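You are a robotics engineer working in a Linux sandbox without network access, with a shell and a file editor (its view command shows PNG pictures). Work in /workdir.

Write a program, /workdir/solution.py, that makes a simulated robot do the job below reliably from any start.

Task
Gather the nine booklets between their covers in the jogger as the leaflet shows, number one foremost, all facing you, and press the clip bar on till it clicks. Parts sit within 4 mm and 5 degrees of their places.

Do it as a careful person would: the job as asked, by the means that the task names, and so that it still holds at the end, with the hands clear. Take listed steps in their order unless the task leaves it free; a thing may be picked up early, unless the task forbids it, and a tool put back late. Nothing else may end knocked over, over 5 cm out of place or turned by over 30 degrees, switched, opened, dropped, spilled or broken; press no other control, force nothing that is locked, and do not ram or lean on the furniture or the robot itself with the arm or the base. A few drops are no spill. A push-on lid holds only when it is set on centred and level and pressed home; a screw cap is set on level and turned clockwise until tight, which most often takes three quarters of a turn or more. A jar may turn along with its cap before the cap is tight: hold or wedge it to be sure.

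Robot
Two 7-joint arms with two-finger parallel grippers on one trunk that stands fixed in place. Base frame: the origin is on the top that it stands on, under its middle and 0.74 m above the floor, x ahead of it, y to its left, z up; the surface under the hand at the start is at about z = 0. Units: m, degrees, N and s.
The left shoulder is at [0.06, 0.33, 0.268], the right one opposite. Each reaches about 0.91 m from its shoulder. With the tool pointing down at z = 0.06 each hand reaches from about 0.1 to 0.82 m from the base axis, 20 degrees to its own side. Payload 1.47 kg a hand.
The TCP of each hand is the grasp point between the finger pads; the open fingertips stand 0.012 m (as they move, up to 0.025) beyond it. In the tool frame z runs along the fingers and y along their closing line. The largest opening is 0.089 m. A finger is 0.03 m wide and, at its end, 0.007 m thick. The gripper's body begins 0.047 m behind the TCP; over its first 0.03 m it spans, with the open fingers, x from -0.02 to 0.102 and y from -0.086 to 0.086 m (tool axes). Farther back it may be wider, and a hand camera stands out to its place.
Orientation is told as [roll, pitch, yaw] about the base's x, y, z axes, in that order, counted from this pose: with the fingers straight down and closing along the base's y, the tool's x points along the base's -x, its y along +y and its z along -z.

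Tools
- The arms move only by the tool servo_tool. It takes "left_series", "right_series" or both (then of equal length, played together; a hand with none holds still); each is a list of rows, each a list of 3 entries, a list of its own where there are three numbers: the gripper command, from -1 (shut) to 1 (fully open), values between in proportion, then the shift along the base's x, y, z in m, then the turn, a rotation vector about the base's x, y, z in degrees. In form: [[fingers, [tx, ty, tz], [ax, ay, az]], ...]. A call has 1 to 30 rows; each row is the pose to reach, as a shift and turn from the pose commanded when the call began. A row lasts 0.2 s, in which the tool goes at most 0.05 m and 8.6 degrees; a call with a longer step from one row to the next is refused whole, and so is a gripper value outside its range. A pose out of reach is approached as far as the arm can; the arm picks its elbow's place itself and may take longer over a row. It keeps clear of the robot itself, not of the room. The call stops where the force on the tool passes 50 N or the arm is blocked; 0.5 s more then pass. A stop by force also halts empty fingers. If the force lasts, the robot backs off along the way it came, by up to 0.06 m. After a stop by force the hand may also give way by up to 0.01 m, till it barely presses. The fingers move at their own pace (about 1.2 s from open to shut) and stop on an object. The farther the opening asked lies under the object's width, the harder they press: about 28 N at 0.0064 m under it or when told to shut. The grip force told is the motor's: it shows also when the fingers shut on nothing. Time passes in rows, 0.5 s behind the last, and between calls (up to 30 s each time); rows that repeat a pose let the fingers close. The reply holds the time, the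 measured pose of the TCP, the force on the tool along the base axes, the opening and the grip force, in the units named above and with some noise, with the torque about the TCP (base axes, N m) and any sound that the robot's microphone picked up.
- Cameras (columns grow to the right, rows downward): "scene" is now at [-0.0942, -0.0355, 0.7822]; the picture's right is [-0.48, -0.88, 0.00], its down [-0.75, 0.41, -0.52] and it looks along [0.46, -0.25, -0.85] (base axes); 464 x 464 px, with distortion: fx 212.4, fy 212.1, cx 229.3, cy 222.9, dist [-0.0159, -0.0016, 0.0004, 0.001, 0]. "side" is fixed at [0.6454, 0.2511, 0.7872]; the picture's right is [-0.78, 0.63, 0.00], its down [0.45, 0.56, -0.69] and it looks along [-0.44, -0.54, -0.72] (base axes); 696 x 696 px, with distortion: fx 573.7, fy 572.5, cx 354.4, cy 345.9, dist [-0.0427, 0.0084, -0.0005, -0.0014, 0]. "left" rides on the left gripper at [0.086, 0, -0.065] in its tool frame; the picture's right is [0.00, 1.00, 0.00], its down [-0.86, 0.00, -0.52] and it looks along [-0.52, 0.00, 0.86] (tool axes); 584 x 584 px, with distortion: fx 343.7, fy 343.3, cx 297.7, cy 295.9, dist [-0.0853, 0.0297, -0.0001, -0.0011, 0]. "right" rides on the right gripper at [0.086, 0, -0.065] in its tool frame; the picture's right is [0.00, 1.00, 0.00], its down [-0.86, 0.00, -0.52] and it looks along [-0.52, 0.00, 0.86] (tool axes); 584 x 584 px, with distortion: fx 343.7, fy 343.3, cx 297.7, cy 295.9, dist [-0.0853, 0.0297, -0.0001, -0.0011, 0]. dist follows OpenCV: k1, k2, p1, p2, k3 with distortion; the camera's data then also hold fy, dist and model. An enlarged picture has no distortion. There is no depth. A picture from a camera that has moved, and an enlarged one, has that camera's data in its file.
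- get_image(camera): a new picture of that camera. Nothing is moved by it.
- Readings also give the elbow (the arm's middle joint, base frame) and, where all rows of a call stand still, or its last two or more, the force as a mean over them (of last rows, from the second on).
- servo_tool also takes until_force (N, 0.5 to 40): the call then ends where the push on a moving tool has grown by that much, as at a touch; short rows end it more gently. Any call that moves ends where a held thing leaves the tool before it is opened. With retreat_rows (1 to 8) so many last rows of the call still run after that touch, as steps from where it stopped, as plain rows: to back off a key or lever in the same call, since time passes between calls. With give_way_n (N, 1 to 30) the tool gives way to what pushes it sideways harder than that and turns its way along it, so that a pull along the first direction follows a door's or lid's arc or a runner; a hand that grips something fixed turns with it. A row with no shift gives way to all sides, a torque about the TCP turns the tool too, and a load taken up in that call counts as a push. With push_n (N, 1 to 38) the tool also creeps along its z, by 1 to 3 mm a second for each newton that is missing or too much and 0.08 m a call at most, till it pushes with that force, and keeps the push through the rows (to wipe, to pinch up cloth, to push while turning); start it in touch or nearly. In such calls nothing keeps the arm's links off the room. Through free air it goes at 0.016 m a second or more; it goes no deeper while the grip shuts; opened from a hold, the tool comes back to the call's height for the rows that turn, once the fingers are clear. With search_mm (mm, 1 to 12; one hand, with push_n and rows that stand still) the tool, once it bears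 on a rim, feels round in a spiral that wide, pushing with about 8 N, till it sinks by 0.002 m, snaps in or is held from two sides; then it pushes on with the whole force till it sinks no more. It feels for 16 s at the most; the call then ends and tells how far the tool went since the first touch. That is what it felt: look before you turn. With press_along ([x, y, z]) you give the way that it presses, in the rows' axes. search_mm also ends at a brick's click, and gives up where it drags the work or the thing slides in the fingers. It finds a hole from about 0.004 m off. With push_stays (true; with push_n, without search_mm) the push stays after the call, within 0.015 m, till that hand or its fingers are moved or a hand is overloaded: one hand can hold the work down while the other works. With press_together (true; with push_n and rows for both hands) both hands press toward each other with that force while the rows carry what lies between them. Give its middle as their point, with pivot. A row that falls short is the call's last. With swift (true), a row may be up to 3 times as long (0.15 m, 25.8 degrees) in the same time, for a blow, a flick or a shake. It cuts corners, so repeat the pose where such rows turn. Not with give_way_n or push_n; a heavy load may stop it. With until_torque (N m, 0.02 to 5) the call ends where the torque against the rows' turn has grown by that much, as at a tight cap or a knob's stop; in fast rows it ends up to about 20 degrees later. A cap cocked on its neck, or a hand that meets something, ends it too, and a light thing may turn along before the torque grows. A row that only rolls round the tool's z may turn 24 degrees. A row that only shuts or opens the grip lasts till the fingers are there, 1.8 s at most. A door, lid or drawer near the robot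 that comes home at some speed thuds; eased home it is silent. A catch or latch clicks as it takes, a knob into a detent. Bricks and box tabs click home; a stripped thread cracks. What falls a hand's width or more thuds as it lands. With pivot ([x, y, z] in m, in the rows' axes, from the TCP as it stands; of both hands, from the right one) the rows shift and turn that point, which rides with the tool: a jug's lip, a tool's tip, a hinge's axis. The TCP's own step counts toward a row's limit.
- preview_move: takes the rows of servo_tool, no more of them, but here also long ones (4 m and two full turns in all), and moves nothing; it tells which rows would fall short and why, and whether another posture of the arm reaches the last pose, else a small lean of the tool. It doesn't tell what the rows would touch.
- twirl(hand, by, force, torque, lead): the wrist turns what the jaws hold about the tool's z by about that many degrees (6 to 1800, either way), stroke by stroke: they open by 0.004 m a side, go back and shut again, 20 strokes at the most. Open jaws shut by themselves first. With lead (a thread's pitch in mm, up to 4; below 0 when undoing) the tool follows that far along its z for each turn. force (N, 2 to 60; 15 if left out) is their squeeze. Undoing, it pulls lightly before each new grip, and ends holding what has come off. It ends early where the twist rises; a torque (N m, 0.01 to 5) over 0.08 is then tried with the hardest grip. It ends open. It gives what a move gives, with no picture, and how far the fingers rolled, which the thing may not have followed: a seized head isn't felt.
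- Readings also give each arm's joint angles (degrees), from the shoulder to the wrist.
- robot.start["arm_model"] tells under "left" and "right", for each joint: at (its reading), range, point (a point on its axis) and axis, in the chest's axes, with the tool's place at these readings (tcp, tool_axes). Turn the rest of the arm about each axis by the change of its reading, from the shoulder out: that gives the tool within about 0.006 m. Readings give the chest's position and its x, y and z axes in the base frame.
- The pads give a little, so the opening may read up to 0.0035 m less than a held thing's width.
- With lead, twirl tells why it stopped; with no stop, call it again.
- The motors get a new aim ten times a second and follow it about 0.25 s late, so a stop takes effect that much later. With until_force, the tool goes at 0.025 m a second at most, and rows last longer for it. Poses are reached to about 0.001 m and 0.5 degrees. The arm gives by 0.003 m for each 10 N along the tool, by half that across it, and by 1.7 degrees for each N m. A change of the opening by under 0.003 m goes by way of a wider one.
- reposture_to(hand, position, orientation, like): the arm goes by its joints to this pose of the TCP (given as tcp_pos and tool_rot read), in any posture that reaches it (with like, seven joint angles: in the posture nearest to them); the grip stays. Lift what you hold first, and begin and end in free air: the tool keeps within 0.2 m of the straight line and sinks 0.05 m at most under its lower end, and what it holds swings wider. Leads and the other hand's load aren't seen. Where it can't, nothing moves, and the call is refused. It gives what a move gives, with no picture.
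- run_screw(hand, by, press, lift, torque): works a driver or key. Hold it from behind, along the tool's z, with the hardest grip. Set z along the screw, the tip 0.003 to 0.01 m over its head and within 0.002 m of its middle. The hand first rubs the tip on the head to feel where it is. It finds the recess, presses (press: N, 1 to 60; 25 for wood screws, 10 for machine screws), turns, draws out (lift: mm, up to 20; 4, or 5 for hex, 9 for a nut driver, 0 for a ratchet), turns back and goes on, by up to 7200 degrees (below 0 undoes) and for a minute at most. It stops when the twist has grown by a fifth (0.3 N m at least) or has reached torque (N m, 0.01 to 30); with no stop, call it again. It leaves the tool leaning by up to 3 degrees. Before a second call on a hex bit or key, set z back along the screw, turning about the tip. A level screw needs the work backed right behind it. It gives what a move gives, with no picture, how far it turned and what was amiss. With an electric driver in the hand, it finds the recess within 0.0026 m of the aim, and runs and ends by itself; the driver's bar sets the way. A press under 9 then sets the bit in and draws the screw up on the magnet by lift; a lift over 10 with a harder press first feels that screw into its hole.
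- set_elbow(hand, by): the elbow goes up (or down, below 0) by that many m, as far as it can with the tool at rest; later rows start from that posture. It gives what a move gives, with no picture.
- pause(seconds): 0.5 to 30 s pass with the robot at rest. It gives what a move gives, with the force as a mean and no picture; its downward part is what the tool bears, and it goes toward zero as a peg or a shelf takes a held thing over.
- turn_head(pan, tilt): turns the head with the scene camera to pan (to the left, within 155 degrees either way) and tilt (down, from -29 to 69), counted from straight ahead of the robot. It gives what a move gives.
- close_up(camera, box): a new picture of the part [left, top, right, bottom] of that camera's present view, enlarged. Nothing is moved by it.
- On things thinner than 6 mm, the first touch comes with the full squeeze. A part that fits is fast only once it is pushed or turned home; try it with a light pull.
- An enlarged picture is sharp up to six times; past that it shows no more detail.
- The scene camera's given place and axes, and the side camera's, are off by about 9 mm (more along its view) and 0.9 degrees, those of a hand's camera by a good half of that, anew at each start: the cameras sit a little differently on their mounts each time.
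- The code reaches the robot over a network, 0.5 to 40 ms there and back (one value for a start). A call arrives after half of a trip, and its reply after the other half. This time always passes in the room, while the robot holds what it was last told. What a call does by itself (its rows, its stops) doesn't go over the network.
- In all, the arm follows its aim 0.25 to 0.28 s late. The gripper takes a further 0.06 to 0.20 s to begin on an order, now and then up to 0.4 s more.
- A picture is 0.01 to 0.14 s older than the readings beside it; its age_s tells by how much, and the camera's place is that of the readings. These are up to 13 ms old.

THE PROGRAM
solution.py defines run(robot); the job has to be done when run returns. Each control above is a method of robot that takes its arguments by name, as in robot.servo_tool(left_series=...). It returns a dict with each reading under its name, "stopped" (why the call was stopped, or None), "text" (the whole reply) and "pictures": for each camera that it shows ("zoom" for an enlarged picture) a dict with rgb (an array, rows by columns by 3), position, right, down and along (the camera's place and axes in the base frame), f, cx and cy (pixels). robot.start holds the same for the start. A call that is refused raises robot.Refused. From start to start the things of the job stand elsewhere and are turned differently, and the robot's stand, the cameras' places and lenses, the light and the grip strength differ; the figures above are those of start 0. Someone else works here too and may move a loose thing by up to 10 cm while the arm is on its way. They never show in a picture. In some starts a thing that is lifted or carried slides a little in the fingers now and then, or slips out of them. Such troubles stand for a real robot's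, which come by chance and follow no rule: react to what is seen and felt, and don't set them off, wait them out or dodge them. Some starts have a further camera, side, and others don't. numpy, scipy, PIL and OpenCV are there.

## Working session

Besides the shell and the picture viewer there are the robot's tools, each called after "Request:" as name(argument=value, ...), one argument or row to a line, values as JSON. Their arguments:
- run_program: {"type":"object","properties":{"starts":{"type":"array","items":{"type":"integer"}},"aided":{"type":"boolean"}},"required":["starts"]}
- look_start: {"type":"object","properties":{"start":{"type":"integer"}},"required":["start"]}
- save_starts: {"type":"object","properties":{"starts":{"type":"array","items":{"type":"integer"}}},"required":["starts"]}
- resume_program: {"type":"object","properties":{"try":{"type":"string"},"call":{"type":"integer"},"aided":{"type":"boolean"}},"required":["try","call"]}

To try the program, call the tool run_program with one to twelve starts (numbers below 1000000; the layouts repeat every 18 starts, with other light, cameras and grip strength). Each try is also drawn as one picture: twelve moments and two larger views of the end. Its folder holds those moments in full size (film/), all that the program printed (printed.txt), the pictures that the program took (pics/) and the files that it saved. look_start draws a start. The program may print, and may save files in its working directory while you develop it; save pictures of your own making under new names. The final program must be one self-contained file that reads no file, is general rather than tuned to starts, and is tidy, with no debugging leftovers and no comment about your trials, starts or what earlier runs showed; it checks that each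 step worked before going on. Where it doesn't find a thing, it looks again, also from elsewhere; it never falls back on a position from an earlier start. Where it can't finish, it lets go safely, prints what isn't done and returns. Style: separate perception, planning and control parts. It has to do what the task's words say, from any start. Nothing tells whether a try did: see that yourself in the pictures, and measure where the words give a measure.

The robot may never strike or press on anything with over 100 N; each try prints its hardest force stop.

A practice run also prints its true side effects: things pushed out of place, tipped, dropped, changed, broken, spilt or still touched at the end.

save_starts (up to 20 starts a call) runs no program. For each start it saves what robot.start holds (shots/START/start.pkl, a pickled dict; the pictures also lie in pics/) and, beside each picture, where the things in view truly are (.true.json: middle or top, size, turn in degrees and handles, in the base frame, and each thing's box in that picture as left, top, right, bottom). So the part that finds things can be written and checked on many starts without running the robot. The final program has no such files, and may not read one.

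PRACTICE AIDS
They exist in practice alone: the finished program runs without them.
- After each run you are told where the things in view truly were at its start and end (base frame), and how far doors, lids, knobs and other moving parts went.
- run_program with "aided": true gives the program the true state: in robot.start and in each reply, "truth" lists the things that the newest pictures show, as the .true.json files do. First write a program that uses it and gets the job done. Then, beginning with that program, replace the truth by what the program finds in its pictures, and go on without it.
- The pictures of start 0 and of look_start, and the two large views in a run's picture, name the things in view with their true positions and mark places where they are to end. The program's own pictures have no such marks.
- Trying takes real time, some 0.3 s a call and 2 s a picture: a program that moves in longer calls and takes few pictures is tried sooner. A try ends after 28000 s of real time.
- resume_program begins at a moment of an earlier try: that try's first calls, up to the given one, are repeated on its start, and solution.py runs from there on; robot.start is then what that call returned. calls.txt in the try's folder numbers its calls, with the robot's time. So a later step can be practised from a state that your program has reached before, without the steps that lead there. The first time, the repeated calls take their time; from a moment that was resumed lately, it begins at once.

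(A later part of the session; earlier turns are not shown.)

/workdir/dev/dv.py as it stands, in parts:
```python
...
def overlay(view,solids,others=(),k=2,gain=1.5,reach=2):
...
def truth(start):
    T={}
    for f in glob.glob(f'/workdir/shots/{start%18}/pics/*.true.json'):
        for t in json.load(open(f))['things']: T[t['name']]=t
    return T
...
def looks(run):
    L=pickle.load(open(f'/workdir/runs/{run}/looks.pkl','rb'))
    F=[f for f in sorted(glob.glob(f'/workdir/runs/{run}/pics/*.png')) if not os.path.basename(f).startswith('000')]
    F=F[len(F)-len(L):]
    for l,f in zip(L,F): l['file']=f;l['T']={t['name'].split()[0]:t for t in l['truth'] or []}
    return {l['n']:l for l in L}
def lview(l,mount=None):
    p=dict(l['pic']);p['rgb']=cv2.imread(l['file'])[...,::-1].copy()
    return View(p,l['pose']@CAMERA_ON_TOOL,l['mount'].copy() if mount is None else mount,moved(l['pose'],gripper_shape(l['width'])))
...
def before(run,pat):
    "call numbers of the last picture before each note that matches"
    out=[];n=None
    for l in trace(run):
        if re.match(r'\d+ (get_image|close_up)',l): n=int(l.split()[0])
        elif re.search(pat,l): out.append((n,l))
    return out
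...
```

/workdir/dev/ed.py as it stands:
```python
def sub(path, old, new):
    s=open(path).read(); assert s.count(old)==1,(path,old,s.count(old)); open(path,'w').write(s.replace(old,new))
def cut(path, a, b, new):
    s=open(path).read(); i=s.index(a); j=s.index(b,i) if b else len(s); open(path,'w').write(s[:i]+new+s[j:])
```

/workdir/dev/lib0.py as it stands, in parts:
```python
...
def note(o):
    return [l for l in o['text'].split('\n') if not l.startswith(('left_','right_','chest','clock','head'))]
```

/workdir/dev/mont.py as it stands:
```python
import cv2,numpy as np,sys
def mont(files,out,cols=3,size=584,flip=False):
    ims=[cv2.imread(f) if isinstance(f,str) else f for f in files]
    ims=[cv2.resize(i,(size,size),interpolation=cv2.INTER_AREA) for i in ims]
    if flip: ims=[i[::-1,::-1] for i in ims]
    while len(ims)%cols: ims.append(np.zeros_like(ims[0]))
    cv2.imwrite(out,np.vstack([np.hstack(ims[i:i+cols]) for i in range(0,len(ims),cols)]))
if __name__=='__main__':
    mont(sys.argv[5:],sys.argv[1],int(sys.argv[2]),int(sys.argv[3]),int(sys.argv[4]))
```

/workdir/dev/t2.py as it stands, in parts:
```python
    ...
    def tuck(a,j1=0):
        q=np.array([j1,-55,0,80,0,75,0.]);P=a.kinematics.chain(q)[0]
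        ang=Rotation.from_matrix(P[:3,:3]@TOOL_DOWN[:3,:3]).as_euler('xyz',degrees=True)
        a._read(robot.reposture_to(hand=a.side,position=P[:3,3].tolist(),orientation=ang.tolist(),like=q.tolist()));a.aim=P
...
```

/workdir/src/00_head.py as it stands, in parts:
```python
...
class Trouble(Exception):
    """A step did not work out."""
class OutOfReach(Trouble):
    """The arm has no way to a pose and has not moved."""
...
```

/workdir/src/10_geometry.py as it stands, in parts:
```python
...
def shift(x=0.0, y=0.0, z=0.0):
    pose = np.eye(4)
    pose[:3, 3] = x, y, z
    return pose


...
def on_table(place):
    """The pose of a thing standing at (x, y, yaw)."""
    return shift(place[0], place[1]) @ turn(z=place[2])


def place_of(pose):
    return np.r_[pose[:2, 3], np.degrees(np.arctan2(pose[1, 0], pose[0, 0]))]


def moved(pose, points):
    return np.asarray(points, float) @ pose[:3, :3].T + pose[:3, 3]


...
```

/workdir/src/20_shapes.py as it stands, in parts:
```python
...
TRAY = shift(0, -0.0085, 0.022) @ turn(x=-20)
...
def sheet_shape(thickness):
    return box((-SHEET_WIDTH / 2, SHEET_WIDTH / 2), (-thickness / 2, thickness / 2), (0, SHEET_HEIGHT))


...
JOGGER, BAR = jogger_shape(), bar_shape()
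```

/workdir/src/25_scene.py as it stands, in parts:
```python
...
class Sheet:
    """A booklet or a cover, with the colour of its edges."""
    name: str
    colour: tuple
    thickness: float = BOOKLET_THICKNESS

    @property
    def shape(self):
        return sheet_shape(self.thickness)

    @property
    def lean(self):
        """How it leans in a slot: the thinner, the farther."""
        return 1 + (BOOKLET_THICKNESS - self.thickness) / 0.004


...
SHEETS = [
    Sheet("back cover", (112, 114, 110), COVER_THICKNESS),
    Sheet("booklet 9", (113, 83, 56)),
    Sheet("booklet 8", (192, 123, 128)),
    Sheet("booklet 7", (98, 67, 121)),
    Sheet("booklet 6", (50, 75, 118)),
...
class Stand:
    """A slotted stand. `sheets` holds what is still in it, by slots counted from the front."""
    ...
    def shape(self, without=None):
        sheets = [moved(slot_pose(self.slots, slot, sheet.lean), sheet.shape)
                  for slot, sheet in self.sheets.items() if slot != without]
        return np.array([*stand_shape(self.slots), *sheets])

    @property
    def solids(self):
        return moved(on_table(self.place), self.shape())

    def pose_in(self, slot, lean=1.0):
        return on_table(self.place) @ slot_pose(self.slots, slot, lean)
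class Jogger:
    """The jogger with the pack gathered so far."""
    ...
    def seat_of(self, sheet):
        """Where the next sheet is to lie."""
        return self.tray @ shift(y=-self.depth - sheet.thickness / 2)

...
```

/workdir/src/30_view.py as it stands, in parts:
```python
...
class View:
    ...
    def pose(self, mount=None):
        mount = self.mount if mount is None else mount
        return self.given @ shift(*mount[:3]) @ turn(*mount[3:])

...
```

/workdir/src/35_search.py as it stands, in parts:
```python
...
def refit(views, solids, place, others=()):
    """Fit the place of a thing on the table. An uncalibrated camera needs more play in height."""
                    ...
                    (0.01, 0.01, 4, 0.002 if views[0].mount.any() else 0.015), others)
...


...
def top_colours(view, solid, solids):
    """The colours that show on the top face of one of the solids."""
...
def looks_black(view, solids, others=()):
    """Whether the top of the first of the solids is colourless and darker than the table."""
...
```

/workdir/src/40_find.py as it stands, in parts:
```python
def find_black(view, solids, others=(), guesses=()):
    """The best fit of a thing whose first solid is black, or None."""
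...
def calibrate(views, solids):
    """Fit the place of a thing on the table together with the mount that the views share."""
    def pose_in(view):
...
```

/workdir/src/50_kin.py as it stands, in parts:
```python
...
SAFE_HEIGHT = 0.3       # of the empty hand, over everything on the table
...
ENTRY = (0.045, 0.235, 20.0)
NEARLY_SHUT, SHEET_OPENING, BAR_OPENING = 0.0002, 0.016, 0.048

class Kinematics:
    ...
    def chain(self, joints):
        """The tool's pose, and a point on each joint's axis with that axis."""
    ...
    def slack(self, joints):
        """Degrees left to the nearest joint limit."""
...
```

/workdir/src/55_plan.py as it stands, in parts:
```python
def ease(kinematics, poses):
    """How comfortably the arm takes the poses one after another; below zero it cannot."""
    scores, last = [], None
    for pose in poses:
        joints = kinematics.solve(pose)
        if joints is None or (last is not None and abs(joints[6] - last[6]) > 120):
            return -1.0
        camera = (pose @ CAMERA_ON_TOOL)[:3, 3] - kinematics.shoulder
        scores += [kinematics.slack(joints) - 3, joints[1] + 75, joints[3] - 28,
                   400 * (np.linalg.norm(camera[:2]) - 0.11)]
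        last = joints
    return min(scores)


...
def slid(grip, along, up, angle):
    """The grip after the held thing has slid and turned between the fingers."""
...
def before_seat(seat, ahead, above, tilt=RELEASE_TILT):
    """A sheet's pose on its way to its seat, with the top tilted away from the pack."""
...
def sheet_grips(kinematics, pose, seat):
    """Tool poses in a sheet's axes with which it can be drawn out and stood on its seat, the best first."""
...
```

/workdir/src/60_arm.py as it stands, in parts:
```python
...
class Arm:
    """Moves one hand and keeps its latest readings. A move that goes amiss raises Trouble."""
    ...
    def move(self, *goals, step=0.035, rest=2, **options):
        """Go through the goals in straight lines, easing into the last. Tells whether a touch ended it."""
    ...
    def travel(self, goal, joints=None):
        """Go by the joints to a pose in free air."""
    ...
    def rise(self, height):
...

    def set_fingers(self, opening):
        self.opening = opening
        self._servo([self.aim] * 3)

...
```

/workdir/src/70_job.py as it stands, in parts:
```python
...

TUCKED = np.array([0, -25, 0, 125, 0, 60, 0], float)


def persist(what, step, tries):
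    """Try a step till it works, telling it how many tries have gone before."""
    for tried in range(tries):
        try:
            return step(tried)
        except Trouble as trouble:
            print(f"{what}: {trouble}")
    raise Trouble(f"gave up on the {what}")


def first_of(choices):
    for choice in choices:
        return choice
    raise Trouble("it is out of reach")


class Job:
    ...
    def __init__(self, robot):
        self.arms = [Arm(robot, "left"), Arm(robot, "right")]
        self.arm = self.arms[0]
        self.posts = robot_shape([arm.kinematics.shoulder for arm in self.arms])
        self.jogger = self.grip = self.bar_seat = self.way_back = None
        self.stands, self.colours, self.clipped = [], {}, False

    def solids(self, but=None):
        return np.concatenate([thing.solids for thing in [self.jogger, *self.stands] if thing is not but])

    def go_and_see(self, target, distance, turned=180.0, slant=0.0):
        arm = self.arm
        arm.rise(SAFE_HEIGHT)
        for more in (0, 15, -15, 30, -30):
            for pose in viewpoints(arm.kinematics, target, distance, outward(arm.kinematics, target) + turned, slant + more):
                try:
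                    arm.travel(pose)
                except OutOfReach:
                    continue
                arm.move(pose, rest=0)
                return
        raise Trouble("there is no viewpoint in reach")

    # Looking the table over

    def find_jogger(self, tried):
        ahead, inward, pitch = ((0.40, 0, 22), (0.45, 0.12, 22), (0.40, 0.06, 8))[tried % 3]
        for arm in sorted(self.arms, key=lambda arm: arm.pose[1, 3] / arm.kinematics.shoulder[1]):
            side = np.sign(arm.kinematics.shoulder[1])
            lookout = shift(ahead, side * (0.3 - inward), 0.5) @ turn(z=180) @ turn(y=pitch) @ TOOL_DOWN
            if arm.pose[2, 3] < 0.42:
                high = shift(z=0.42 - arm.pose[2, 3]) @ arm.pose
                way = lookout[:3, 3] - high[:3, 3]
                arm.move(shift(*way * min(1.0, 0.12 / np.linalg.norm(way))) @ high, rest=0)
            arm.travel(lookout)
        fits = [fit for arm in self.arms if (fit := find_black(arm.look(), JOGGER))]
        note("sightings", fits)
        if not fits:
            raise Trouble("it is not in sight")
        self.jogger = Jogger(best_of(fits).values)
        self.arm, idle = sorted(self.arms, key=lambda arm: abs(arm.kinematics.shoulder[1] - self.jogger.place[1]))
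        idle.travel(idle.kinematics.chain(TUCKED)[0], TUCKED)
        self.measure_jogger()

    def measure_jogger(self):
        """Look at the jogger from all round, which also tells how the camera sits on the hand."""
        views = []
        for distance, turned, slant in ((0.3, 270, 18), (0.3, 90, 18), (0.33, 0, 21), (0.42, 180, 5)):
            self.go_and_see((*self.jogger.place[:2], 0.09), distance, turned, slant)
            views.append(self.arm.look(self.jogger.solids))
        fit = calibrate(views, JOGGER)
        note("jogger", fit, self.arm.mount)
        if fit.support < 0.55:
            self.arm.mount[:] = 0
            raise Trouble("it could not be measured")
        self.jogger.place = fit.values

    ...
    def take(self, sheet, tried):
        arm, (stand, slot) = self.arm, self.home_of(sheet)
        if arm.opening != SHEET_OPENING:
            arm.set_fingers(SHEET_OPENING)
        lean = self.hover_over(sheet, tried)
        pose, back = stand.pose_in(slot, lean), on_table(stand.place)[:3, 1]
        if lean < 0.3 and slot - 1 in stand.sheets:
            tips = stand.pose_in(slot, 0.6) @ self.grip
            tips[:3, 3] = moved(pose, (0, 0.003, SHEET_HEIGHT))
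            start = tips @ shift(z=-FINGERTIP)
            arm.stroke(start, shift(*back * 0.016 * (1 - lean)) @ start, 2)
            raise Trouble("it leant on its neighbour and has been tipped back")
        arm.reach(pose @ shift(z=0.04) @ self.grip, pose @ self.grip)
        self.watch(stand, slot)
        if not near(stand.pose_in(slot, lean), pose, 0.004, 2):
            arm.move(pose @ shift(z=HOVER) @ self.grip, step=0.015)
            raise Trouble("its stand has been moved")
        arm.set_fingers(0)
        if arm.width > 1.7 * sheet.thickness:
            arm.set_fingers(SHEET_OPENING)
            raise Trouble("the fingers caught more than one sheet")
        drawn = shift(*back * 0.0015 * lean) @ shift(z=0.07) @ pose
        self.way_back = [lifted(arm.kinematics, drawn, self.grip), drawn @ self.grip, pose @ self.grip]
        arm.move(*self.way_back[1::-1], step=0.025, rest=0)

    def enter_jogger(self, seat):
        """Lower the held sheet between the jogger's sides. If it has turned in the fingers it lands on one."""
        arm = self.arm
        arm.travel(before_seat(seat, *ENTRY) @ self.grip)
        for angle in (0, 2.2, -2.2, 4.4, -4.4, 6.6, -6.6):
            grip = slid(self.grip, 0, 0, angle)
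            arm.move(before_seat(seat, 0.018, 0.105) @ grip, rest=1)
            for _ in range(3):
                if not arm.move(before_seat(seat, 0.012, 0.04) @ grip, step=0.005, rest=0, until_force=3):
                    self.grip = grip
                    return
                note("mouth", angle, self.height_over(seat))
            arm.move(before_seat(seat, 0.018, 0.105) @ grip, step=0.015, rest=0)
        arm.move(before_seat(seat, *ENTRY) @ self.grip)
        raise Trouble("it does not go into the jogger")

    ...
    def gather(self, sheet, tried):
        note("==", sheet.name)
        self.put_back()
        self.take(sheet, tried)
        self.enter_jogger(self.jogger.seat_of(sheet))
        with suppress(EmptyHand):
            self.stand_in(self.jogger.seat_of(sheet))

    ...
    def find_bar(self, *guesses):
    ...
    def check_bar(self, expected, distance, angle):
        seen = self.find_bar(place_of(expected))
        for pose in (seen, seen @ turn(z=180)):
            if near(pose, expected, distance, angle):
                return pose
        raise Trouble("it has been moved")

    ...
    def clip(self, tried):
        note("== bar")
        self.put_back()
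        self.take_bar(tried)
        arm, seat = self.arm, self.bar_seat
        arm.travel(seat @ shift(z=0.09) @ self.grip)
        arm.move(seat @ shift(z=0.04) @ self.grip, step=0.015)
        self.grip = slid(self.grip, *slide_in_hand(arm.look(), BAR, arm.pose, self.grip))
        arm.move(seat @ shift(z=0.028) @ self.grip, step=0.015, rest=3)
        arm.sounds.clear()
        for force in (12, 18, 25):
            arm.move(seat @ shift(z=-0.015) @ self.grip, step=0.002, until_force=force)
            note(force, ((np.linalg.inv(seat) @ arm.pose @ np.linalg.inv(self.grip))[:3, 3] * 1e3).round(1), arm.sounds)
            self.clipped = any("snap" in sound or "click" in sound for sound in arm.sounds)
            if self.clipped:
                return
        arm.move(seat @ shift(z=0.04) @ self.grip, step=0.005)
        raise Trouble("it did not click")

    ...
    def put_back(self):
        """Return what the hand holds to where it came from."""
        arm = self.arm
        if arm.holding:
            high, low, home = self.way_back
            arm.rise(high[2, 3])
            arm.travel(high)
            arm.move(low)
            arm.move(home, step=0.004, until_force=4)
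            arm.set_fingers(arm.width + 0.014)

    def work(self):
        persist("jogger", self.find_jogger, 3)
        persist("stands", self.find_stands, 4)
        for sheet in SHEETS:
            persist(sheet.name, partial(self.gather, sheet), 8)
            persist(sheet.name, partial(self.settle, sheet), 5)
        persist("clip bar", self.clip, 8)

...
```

```bash
cd /workdir && cat > /tmp/e.py <<'E'
exec(open('dev/ed.py').read())
sub('src/55_plan.py','''        scores += [kinematics.slack(joints) - 3, joints[1] + 75, joints[3] - 28,
                   400 * (np.linalg.norm(camera[:2]) - 0.11)]''','''        scores += [kinematics.slack(joints) - 3, joints[1] + 75, 8 if joints[2] else 90, joints[3] - 28,
                   400 * (np.linalg.norm(camera[:2]) - 0.11)]''')
sub('src/70_job.py','TUCKED = np.array([0, -25, 0, 125, 0, 60, 0], float)','TUCKED = np.array([0, -65, 0, 90, 0, 130, 0], float)')
E
python3 /tmp/e.py; cat > dev/k3.py <<'E'
import sys; sys.path.insert(0,'dev')
exec(open('dev/dv.py').read())
from multiprocessing import Pool
class R: start=pickle.load(open('shots/0/start.pkl','rb'))
A={s:Arm(R,s) for s in ('left','right')}
LAY={}
for L in range(18):
    T=truth(L); f=lambda n:np.r_[T[n]['centre'][:2],T[n]['yaw']] if n in T else None
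    LAY[L]=dict(j=f('paper jogger'),b=f('clip bar'),s5=f('short slotted stand'),s6=f('long slotted stand'))
LAY[1]['s6']=np.array([.33,-.47,-90]);LAY[11]['s6']=np.array([.33,-.40,-90])
def one(a):
    L,seed,mv=a; rng=np.random.default_rng(seed*100+L); l=LAY[L]
    jp=l['j'].copy()
    if seed: jp[2]=rng.uniform(-180,180)
    j=Jogger(jp); K=A['left' if jp[1]>0 else 'right'].kinematics; out=[];tl=[]
    for n in (5,6):
        s=Stand(n); s.place=l['s%d'%n].copy()
        if seed:
            h=rng.uniform(0,6.28); s.place+=np.r_[np.cos(h)*mv,np.sin(h)*mv,0]; s.place[2]=rng.uniform(-130,-50)
        for slot in range(n):
            g=sheet_grips(K,s.pose_in(slot),j.seat_of(SHEETS[1]))
            if not g: out.append((n,slot,s.place.round(2).tolist()))
            else: tl.append(int(round(np.degrees(np.arcsin(g[0][0,2])))))
    return L,seed,jp.round(2).tolist(),out,tl
if __name__=='__main__':
  with Pool(os.cpu_count()) as p:
    t=time.time()
    for r in p.map(one,[(L,0,0) for L in range(18)]): print(r)
    print(time.time()-t,os.cpu_count())
    for mv in (.03,.1):
        rs=p.map(one,[(L,s,mv) for L in range(18) for s in range(1,7)])
        print(mv,sum(bool(r[3]) for r in rs),len(rs))
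        for r in rs:
            if r[3]: print('  ',r[:3],[x[:2] for x in r[3]],r[3][0][2])
E
OMP_NUM_THREADS=1 python3 dev/k3.py
```

```text
(0, 0, [0.38, -0.24, -86.0], [], [0, 0, 0, 0, 0, 0, 0, 0, 0, 0, 0])
(1, 0, [0.39, -0.21, 107.0], [], [0, 0, 0, 0, 0, 0, 0, 0, 0, 0, 0])
(2, 0, [0.37, -0.12, -84.0], [], [0, 0, 0, 0, 0, 0, 0, 0, 0, 0, 0])
(3, 0, [0.34, -0.24, 92.0], [], [0, 0, 0, 0, 0, 0, 0, 0, 0, 0, 0])
(4, 0, [0.34, -0.17, -93.0], [], [0, 0, 0, 0, 0, 0, 0, 0, 0, 0, 0])
(5, 0, [0.38, -0.24, -80.0], [], [0, 0, 0, 0, 0, 0, 0, 0, 0, 0, 0])
(6, 0, [0.28, -0.2, -90.0], [], [0, 0, 0, 0, 0, 0, 0, 0, 0, 0, 0])
(7, 0, [0.32, -0.19, -75.0], [], [0, 0, 0, 0, 0, 0, 0, 0, 0, 0, 0])
(8, 0, [0.35, -0.1, -69.0], [], [0, 0, 0, 0, 0, 0, 0, 0, 0, 0, 0])
(9, 0, [0.36, -0.19, 92.0], [], [0, 0, 0, 0, 0, 0, 0, 0, 0, 0, 0])
(10, 0, [0.38, -0.18, -179.0], [], [0, 0, 0, 0, 0, 0, 0, 0, 0, 0, 0])
(11, 0, [0.3, -0.13, -101.0], [], [0, 0, 0, 0, 0, 0, 0, 0, 0, 0, 0])
(12, 0, [0.35, -0.22, -78.0], [], [0, 0, 0, 0, 0, 0, 0, 0, 0, 0, 0])
(13, 0, [0.35, -0.2, -77.0], [], [0, 0, 0, 0, 0, 0, 0, 0, 0, 0, 0])
(14, 0, [0.32, 0.16, -79.0], [], [0, 0, 0, 0, 0, 0, 0, 0, 0, 0, 20])
(15, 0, [0.35, -0.21, 80.0], [], [0, 0, 0, 0, 0, 0, 0, 0, 0, 0, 0])
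(16, 0, [0.39, -0.22, -162.0], [], [0, 0, 0, 0, 0, 0, 0, 0, 0, 0, 0])
(17, 0, [0.35, -0.18, 82.0], [], [0, 0, 0, 0, 0, 0, 0, 0, 0, 0, 0])
6.077700614929199 2
0.03 1 108
   (8, 5, [0.35, -0.1, 124.51]) [(5, 4)] [0.37, 0.2, -55.12]
0.1 9 108
   (0, 4, [0.38, -0.24, -108.32]) [(6, 0)] [0.17, -0.41, -103.27]
   (8, 5, [0.35, -0.1, 124.51]) [(5, 2), (5, 3), (5, 4)] [0.39, 0.27, -55.12]
   (11, 4, [0.3, -0.13, -137.84]) [(5, 4)] [0.41, 0.1, -50.19]
   (13, 5, [0.35, -0.2, -42.69]) [(6, 0)] [0.22, -0.39, -117.38]
   (14, 6, [0.32, 0.16, -151.92]) [(6, 4), (6, 5)] [0.42, -0.2, -109.81]
   (15, 2, [0.35, -0.21, 147.95]) [(5, 3), (5, 4)] [0.44, 0.1, -50.44]
   (15, 5, [0.35, -0.21, 57.32]) [(5, 4)] [0.43, 0.13, -53.78]
   (16, 1, [0.39, -0.22, -117.95]) [(5, 4)] [0.46, -0.01, -53.43]
   (16, 3, [0.39, -0.22, 178.75]) [(5, 3), (5, 4)] [0.49, 0.1, -52.98]
```

```bash
cd /workdir && cat > /tmp/e.py <<'E'
exec(open('dev/ed.py').read())
J='src/70_job.py'
sub(J,'''TUCKED = np.array([0, -65, 0, 90, 0, 130, 0], float)


def persist''','''def persist''')
sub('src/50_kin.py','''NEARLY_SHUT, SHEET''','''TUCKED = np.array([0, -65, 0, 90, 0, 130, 0], float)
NEARLY_SHUT, SHEET''')
sub(J,'raise Trouble("it is out of reach")','raise OutOfReach("it is out of reach")')
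sub(J,'''        raise Trouble("there is no viewpoint in reach")
''','''        raise OutOfReach("there is no viewpoint in reach")

    def work_with(self, arm, idle):
        idle.tuck()
        self.arms = [arm, idle]
        if not arm.mount.any():
            self.measure_jogger()

    def with_either_arm(self, step, *details):
        """Take a step. If it is out of reach, leave the next try to the other arm."""
        self.put_back()
        try:
            step(*details)
        except OutOfReach:
            self.put_back()
            self.work_with(*self.arms[::-1])
            raise
''')
sub(J,'''        self.arm = self.arms[0]
''','')
sub(J,'''    def solids(self, but=None):''','''    @property
    def arm(self):
        return self.arms[0]

    def solids(self, but=None):''')
sub(J,'''        self.arm, idle = sorted(self.arms, key=lambda arm: abs(arm.kinematics.shoulder[1] - self.jogger.place[1]))
        idle.travel(idle.kinematics.chain(TUCKED)[0], TUCKED)
        self.measure_jogger()
''','''        self.work_with(*sorted(self.arms, key=lambda arm: abs(arm.kinematics.shoulder[1] - self.jogger.place[1])))
''')
sub(J,'fit = calibrate(views, JOGGER)','fit = calibrate(views, self.jogger.shape)')
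sub('src/25_scene.py','''    def solids(self):
        pack = [moved(self.tray @ shift(y=-self.depth / 2), sheet_shape(self.depth))] if self.pack else []
        return np.array([*moved(on_table(self.place), JOGGER), *pack])
''','''    def shape(self):
        pack = [moved(TRAY @ shift(y=-self.depth / 2), sheet_shape(self.depth))] if self.pack else []
        return np.array([*JOGGER, *pack])

    @property
    def solids(self):
        return moved(on_table(self.place), self.shape)
''')
sub('src/60_arm.py','''    def set_fingers(''','''    def tuck(self):
        self.rise(SAFE_HEIGHT)
        self.travel(self.kinematics.chain(TUCKED)[0], TUCKED)

    def set_fingers(''')
cut(J,'    def enter_jogger(','        arm.set_fingers(SHEET_OPENING)\n        arm.move(*(before_seat','''    def lower(self, seat, grip, way, **options):
        """Lower the held sheet, on past touches as long as it still sinks, and tell its height over the seat."""
        height = np.inf
        for _ in range(4):
            self.arm.move(*(before_seat(seat, ahead, above) @ grip for ahead, above in way if above < height), **options)
            last, height = height, (np.linalg.inv(seat) @ self.arm.pose @ np.linalg.inv(grip))[2, 3]
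            note("height", round(height * 1e3, 1))
            if height < way[-1][1] + 0.006 or last - height < 0.001:
                break
        return height

    def enter_jogger(self, seat):
        """Bring the held sheet between the jogger's sides. If it has turned in the fingers it lands on one."""
        arm = self.arm
        arm.travel(before_seat(seat, *ENTRY) @ self.grip)
        for angle in (0, 2.2, -2.2, 4.4, -4.4, 6.6, -6.6):
            grip = slid(self.grip, 0, 0, angle)
            arm.move(before_seat(seat, 0.018, 0.105) @ grip, rest=1)
            if self.lower(seat, grip, [(0.012, 0.04)], step=0.005, rest=0, until_force=3) < 0.046:
                self.grip = grip
                return
            arm.move(before_seat(seat, 0.018, 0.105) @ grip, step=0.015, rest=0)
        arm.move(before_seat(seat, *ENTRY) @ self.grip)
        raise Trouble("it does not go into the jogger")

    def stand_in(self, seat):
        """Set the sheet's foot down against the pack and let the sheet lean back."""
        arm, grip = self.arm, self.grip
        height = self.lower(seat, grip, [(0.002, 0.022), (-0.001, -0.004)], step=0.002, until_force=4)
''')
sub(J,'''        note("==", sheet.name)
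        self.put_back()
''','''        note("==", sheet.name)
''')
sub(J,'''        note("== bar")
        self.put_back()
''','''        note("== bar")
''')
sub(J,'''            arm.rise(high[2, 3])
            arm.travel(high)
''','''            if np.linalg.norm(arm.pose[:2, 3] - high[:2, 3]) > 0.04:
                arm.rise(high[2, 3])
                arm.travel(high)
''')
sub(J,'partial(self.gather, sheet), 8)','partial(self.with_either_arm, self.gather, sheet), 8)')
sub(J,'persist("clip bar", self.clip, 8)','persist("clip bar", partial(self.with_either_arm, self.clip), 8)')
E
python3 /tmp/e.py; grep -l "moved\|fingers are empty" runs/*/printed.txt | head -30; grep -h -v "^Done" runs/013_*/printed.txt | head -20; ls runs | tr '\n' ' '
```

```text
runs/013_start10/printed.txt
runs/013_start5/printed.txt
runs/013_start7/printed.txt
runs/014_start16/printed.txt
clip bar: it lay cramped and has been slid aside
clip bar: it lay cramped and has been slid aside
clip bar: it lay cramped and has been slid aside
clip bar: it has been moved
stands: the booklets' colours are unclear
booklet 3: the fingers are empty
clip bar: it is not in sight
booklet 4: the fingers are empty
002_start7 003_start7 004_start8 005_start8 006_start8 007_start8 008_start8 009_start8 010_start0 010_start1 010_start10 010_start14 010_start15 010_start16 010_start4 010_start6 011_start0 011_start14 012_start1 012_start10 012_start11 012_start2 012_start3 012_start4 012_start5 012_start6 012_start7 012_start9 013_start1 013_start10 013_start11 013_start2 013_start5 013_start6 013_start7 013_start9 014_start11 014_start16 014_start3 014_start8 
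```

```bash
cd /workdir && cat > /tmp/e.py <<'E'
exec(open('dev/ed.py').read())
J='src/70_job.py'
cut(J,'    def work_with(','    # Looking the table over','')
sub(J,'''        self.work_with(*sorted(self.arms, key=lambda arm: abs(arm.kinematics.shoulder[1] - self.jogger.place[1])))
''','''        self.arms.sort(key=lambda arm: abs(arm.kinematics.shoulder[1] - self.jogger.place[1]))
        self.arms[1].tuck()
        self.measure_jogger()
''')
sub(J,'''    def work(self):''','''    def with_either_arm(self, step, *details):
        """Take a step. If it is out of reach, leave the next try to the other arm."""
        self.put_back()
        try:
            if not self.arm.mount.any():
                self.measure_jogger()
            step(*details)
        except OutOfReach:
            self.put_back()
            self.arm.tuck()
            self.arms.reverse()
            raise

    def work(self):''')
E
python3 /tmp/e.py; grep -n -B12 -A1 "colours are unclear" runs/013_*/trace.txt | grep "#" | cut -c1-420; grep -h "# colours" runs/013_start5/trace.txt | cut -c1-400; grep -n -B6 -A6 "bar: it is not in sight" runs/013_*/trace.txt | cut -c1-260;  grep -n -B7 -A1 "bar: it has been moved" runs/013_*/trace.txt | cut -c1-260
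```

```text
runs/013_start11/trace.txt-28-# stand 5 Fit(values=array([  0.3203,  -0.3933, -85.8415]), support=0.8670634920634921, count=504)
runs/013_start11/trace.txt-33-# stand 6 Fit(values=array([  0.3512,   0.1607, -83.6059]), support=0.7015177065767285, count=593)
runs/013_start11/trace.txt-35-# colours [[107, 121, 117], [89, 72, 55], [161, 113, 132], [84, 65, 131], [42, 75, 131], [99, 112, 115], [56, 110, 67], [164, 155, 41], [173, 105, 47], [130, 46, 43], [184, 196, 175]] [0.06 0.03 0.04 0.57 0.03 0.04 0.02 0.07 0.05 0.04 0.07] [ 4  9  2  5  7  6 10  1  8  3  0]
runs/013_start11/trace.txt:36:#! stands: the booklets' colours are unclear
# colours [[96, 95, 89], [112, 80, 54], [161, 98, 104], [98, 65, 121], [40, 62, 99], [33, 83, 76], [64, 116, 61], [158, 130, 30], [208, 110, 43], [126, 38, 32], [217, 203, 166]] [0.05 0.07 0.05 0.05 0.06 0.06 0.08 0.06 0.05 0.07 0.05] [ 6 10  1  8  3  4  9  2  0  7  5]
runs/013_start5/trace.txt-305-233 servo r 463.4 {'until_force': 5} [0.2135,-0.2608,0.1031] [-0.1,-20.1,-111.9] [-0.5,0.2,0.2] [-0.04,-0.01,0.0] 0.0481 0.0 [37,-39,0,170,-11,66,-25]  
runs/013_start5/trace.txt-306-234 get_image {'camera': 'right'} 
runs/013_start5/trace.txt-307-# bar Fit(values=array([   0.2118,   -0.2626, -111.9695]), support=0.7712609970674487, count=341)
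runs/013_start5/trace.txt-308-235 servo r 468.2 {'until_force': 5} [0.2116,-0.2625,0.0331] [-0.1,-20.0,-111.9] [-1.0,0.2,0.2] [0.01,0.05,0.02] 0.0481 0.1 [35,-22,0,175,-15,45,-21]  
runs/013_start5/trace.txt-309-236 get_image {'camera': 'right'} 
runs/013_start5/trace.txt-310-# bar None
runs/013_start5/trace.txt:311:#! clip bar: it is not in sight
runs/013_start5/trace.txt-312-# == bar
runs/013_start5/trace.txt-313-237 servo r 469.8  [0.2116,-0.2625,0.0331] [-0.1,-20.0,-111.9] [-0.3,0.4,-0.2] [0.0,0.01,-0.04] 0.0481 0.1 [35,-22,0,175,-15,45,-21]  
runs/013_start5/trace.txt-314-238 servo r 472.3  [0.2132,-0.2621,0.2992] [-0.1,-20.0,-111.9] [0.6,-0.3,0.1] [0.01,-0.01,0.0] 0.0481 0.0 [38,-48,1,143,-10,103,-30]  
runs/013_start5/trace.txt-315-239 repos r 474.4  [0.2792,-0.2936,0.4588] [0.1,21.1,-86.6] [0.6,0.3,-0.2] [0.02,0.0,-0.01] 0.0481 0.2 [-13,-41,-2,115,21,111,-100]  
runs/013_start5/trace.txt-316-240 servo r 475.5  [0.279,-0.2936,0.4585] [0.1,21.0,-86.6] [0.3,-0.3,0.1] [0.01,0.01,0.03] 0.0481 0.1 [-13,-41,-2,115,21,111,-100]  
runs/013_start5/trace.txt-317-241 get_image {'camera': 'right'} 
runs/013_start10/trace.txt-309-240 servo r 515.9  [0.1966,-0.1471,0.2322] [-0.3,-10.0,-88.0] [-0.6,-0.5,0.1] [0.02,0.01,-0.03] 0.048 0.0 [58,-43,1,151,-5,81,-33]  
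runs/013_start10/trace.txt-310-241 servo r 522.2 {'until_force': 5} [0.1946,-0.148,0.1032] [-0.3,-9.9,-88.0] [0.1,-0.5,1.2] [0.03,-0.02,0.01] 0.048 0.1 [56,-32,2,167,-6,54,-31]  
runs/013_start10/trace.txt-311-242 get_image {'camera': 'right'} 
runs/013_start10/trace.txt-312-# bar Fit(values=array([ 0.1959, -0.1468, 91.9004]), support=0.9265734265734266, count=286)
runs/013_start10/trace.txt-313-243 servo r 526.8 {'until_force': 5} [0.1956,-0.1463,0.0326] [-0.3,-9.9,-88.0] [-0.2,-0.4,0.6] [0.02,0.05,-0.02] 0.048 0.0 [54,-15,3,170,-8,34,-28]  
runs/013_start10/trace.txt-314-244 get_image {'camera': 'right'} 
runs/013_start10/trace.txt-315-# bar Fit(values=array([ 0.1943, -0.1035, 92.0325]), support=0.5934065934065934, count=182)
runs/013_start10/trace.txt:316:#! clip bar: it has been moved
runs/013_start10/trace.txt-317-# == bar
```

```bash
cd /workdir && cat > dev/b1.py <<'E'
import sys; sys.path.insert(0,'dev')
exec(open('dev/dv.py').read())
ims=[]
for run in sorted(os.listdir('runs')):
    if run[:3] not in ('013','014'): continue
    L=looks(run)
    for n,l in before(run,r'^# bar'):
        k=L[n]
        if k['pose'][2,3]>.05: continue
        v=lview(k); t=k['T'].get('clip')
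        pl=np.r_[t['centre'][:2],t['yaw']]
        f=refit([v],BAR,pl)
        c=top_colours(v,moved(on_table(f.values),BAR)[0],moved(on_table(f.values),BAR))
        print(run,n,l[:100],'|',pl,f.values,round(f.support,2),f.count,looks_black(v,moved(on_table(f.values),BAR)),np.median(c,0),v.backdrop)
        if (run,n) in (('013_start5',236),('013_start10',244)): ims.append(overlay(v,moved(on_table(f.values),BAR),k=1))
cv2.imwrite('v/b1.png',np.hstack(ims))
E
python3 dev/b1.py
```

```text
013_start1 231 # bar Fit(values=array([ 0.229 , -0.1614, 90.5043]), support=0.7339449541284404, count=327) | [  0.229  -0.156 -90.   ] [  0.2289  -0.156  -89.4787] 0.9 342 True [36.3784 34.9102 29.7637] [114. 115. 102.]
013_start10 244 # bar Fit(values=array([ 0.1943, -0.1035, 92.0325]), support=0.5934065934065934, count=182) | [  0.196  -0.147 -87.   ] [  0.1959  -0.1472 -87.9108] 0.92 263 True [33.4434 32.2344 27.4346] [96. 98. 86.]
013_start10 256 # bar Fit(values=array([ 0.1959, -0.1469, 92.1092]), support=0.9236641221374046, count=262) | [  0.196  -0.147 -87.   ] [  0.1959  -0.1469 -87.8859] 0.93 262 True [29.4795 28.6787 24.1338] [88. 89. 78.]
013_start11 229 # bar Fit(values=array([  0.113 ,  -0.0616, 113.6472]), support=0.7831715210355987, count=309) | [  0.115  -0.065 -66.   ] [  0.1148  -0.0657 -66.3572] 0.81 321 True [31.5781 36.0469 35.2188] [86. 97. 93.]
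013_start2 219 # bar Fit(values=array([  0.1893,  -0.0889, 122.1815]), support=0.8932038834951457, count=309) | [  0.19   -0.088 -57.   ] [  0.1893  -0.0889 -57.8173] 0.9 309 True [29.75   27.4448 21.4229] [100.  98.  83.]
013_start5 236 # bar None | [   0.213   -0.261 -112.   ] [   0.2127   -0.2604 -112.1564] 0.86 345 True [31.71   30.332  25.2417] [89. 88. 77.]
013_start5 248 # bar Fit(values=array([   0.2128,   -0.2605, -112.0264]), support=0.7537993920972644, count=329) | [   0.213   -0.261 -112.   ] [   0.2128   -0.2605 -112.0327] 0.75 329 True [35.3398 33.7427 28.1973] [93. 92. 81.]
013_start6 222 # bar Fit(values=array([  0.106 ,  -0.163 , 121.6121]), support=0.7715355805243446, count=267) | [  0.106  -0.164 -58.   ] [  0.1063  -0.1636 -58.3918] 0.79 268 True [38.7148 35.1914 30.918 ] [104.  99.  87.]
013_start7 235 # bar Fit(values=array([ 0.1094, -0.1616, 81.9648]), support=0.7208588957055214, count=326) | [  0.109  -0.162 -97.   ] [  0.1094  -0.1616 -98.0359] 0.72 326 True [38.248  36.9185 29.8882] [104. 103.  85.]
013_start9 221 # bar Fit(values=array([ 0.1771, -0.1531, 84.2117]), support=0.7231833910034602, count=289) | [  0.177  -0.151 -96.   ] [  0.1773  -0.1514 -95.7892] 0.8 285 True [52.1934 52.3799 49.1172] [106. 108.  98.]
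014_start11 384 # bar Fit(values=array([  0.1148,  -0.0652, -66.2677]), support=0.789308176100629, count=318) | [  0.115  -0.065 -66.   ] [  0.1148  -0.0652 -66.2681] 0.79 318 True [33.623  37.8262 36.1895] [ 89. 101.  97.]
014_start11 406 # bar Fit(values=array([  0.1151,  -0.0657, -66.3078]), support=0.8107255520504731, count=317) | [  0.115  -0.065 -66.   ] [  0.1151  -0.0657 -66.3069] 0.81 317 True [34.7891 39.0376 38.2969] [ 93. 105. 102.]
014_start3 385 # bar Fit(values=array([  0.1968,  -0.1842, -93.3865]), support=0.7708333333333334, count=336) | [  0.197  -0.184 -93.   ] [  0.1972  -0.1839 -92.8095] 0.69 336 True [43.1133 40.75   35.0381] [83. 80. 68.]
014_start3 407 # bar Fit(values=array([  0.1965,  -0.1844, -93.1954]), support=0.7380952380952381, count=336) | [  0.197  -0.184 -93.   ] [  0.1966  -0.1837 -93.1933] 0.77 336 True [42.0352 39.7031 33.6914] [82. 79. 67.]
```

View /workdir/v/b1.png

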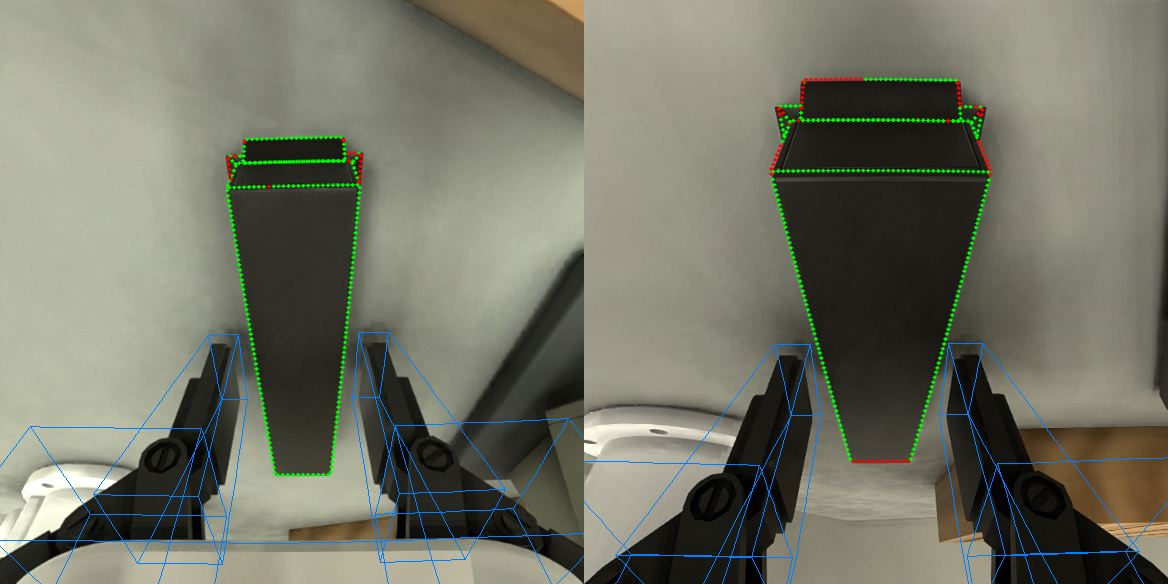

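```bash
cd /workdir && cat > /tmp/e.py <<'E'
exec(open('dev/ed.py').read())
J='src/70_job.py'
sub(J,'seen = self.find_bar(place_of(expected))','seen = self.find_bar(*(place_of(expected @ shift(along)) for along in np.linspace(-0.005, 0.005, 9)))')
E
python3 /tmp/e.py; cat > dev/b2.py <<'E'
import sys; sys.path.insert(0,'dev')
exec(open('dev/dv.py').read())
rng=np.random.default_rng(0)
for run in sorted(os.listdir('runs')):
    if run[:3] not in ('013','014'): continue
    L=looks(run)
    for n,l in before(run,r'^# bar'):
        k=L[n]
        if k['pose'][2,3]>.15: continue
        v=lview(k); t=k['T'].get('clip')
        pl=np.r_[t['centre'][:2],t['yaw']]
        out=[]
        for i in range(3):
            e=on_table(pl)@shift(rng.uniform(-.003,.003),rng.uniform(-.0015,.0015))
            f=find_black(v,BAR,(),[place_of(e @ shift(along)) for along in np.linspace(-0.005, 0.005, 9)])
            out.append(None if f is None else (((np.linalg.inv(on_table(pl))@on_table(f.values))[:2,3]*1e3).round(1).tolist(),round(f.support,2)))
        print(run,n,k['pose'][2,3].round(2),out)
E
python3 dev/b2.py; grep -h "# slide" runs/013*/trace.txt
```

```text
013_start1 229 0.1 [([-0.2, -0.6], 0.92), ([-0.2, -0.6], 0.92), ([-0.2, -0.6], 0.92)]
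013_start1 231 0.03 [([0.0, -0.1], 0.91), ([0.0, -0.1], 0.91), ([0.0, -0.1], 0.91)]
013_start10 242 0.1 [([-0.2, -0.0], 0.93), ([-0.2, -0.0], 0.93), ([-0.2, -0.0], 0.93)]
013_start10 244 0.03 [([0.2, -0.1], 0.92), ([0.2, -0.1], 0.92), ([0.2, -0.1], 0.92)]
013_start10 254 0.1 [([-0.3, 0.1], 0.91), ([-0.3, 0.1], 0.91), ([-0.3, 0.1], 0.91)]
013_start10 256 0.03 [([-0.1, -0.1], 0.93), ([-0.1, -0.1], 0.93), ([-0.1, -0.1], 0.93)]
013_start11 227 0.1 [([0.4, -0.7], 0.85), ([0.4, -0.7], 0.85), ([0.4, -0.7], 0.85)]
013_start11 229 0.03 [([0.6, -0.5], 0.82), ([0.6, -0.5], 0.82), ([0.6, -0.5], 0.82)]
013_start2 217 0.1 [([-0.2, -0.9], 0.86), ([-0.2, -0.9], 0.87), ([-0.2, -0.9], 0.87)]
013_start2 219 0.03 [([0.4, -1.1], 0.9), ([0.4, -1.1], 0.9), ([0.4, -1.1], 0.9)]
013_start5 234 0.1 [([-0.8, -0.5], 0.88), ([-0.8, -0.5], 0.88), ([-0.8, -0.5], 0.88)]
013_start5 236 0.03 [([-0.4, -0.5], 0.86), ([-0.4, -0.4], 0.86), ([-0.4, -0.4], 0.86)]
013_start5 246 0.1 [([-0.4, -1.2], 0.81), ([-0.4, -1.2], 0.81), ([-0.4, -1.2], 0.81)]
013_start5 248 0.03 [([-0.4, -0.4], 0.75), ([-0.4, -0.4], 0.75), ([-0.4, -0.4], 0.75)]
013_start6 220 0.1 [([0.3, 0.5], 0.97), ([0.5, 0.4], 0.93), ([0.2, 0.4], 0.97)]
013_start6 222 0.03 [([-0.2, 0.5], 0.79), ([-0.9, 0.5], 0.78), ([-0.2, 0.5], 0.79)]
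013_start7 233 0.1 [([-1.0, 0.9], 0.77), ([-1.0, 0.9], 0.77), ([-1.0, 0.9], 0.77)]
013_start7 235 0.03 [([-0.5, 0.3], 0.72), ([-0.5, 0.3], 0.73), ([-0.5, 0.3], 0.72)]
013_start9 219 0.1 [([0.4, 0.0], 0.76), ([0.4, 0.1], 0.76), ([0.4, 0.1], 0.76)]
013_start9 221 0.03 [([0.4, 0.3], 0.8), ([0.7, -0.3], 0.76), ([0.7, -0.3], 0.75)]
014_start11 382 0.1 [([0.4, -0.6], 0.84), ([0.4, -0.7], 0.84), ([0.4, -0.7], 0.85)]
014_start11 384 0.03 [([0.1, -0.2], 0.79), ([0.1, -0.2], 0.79), ([0.1, -0.2], 0.79)]
014_start11 404 0.1 [([1.1, -0.1], 0.83), ([1.1, 0.1], 0.82), ([1.1, -0.0], 0.83)]
014_start11 406 0.03 [([0.7, -0.2], 0.81), ([0.7, -0.2], 0.81), ([0.7, -0.2], 0.82)]
014_start3 383 0.1 [([-0.1, 0.2], 0.81), ([-0.1, 0.2], 0.81), ([-0.1, 0.2], 0.81)]
014_start3 385 0.03 [([0.7, -0.7], 0.79), ([-1.1, 0.2], 0.71), ([-1.1, 0.2], 0.71)]
014_start3 405 0.1 [([-0.3, 0.1], 0.89), ([-0.3, 0.0], 0.89), ([-0.3, 0.1], 0.87)]
014_start3 407 0.03 [([-1.3, 0.5], 0.73), ([-1.1, -0.4], 0.78), ([-1.3, 0.5], 0.72)]
# slide [ 0.2 -0.2  1. ] [ 0.1 -0.1  0.2] 0.88 286
# slide [ 1.2  0.2 -2.2] [ 0.   0.7 -0.3] 0.82 228
# slide [ 0.6 -0.6  0.5] [-0.1  0.6 -0.2] 0.9 284
# slide [ 2.3 -0.4  0.9] [-0.  -0.3 -0.1] 0.86 275
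# slide [ 1.5 -0.2 -0.1] [ 0.  -0.3 -0. ] 0.78 303
# slide [ 0.3 -0.3 -0.6] [ 0.   0.8 -0.1] 0.9 207
# slide [ 3.6  0.5 -0.4] [-0.1 -0.3 -0.3] 0.72 301
# slide [ 0.2 -0.1 -1.4] [-0.   1.3 -0.2] 0.79 196
```

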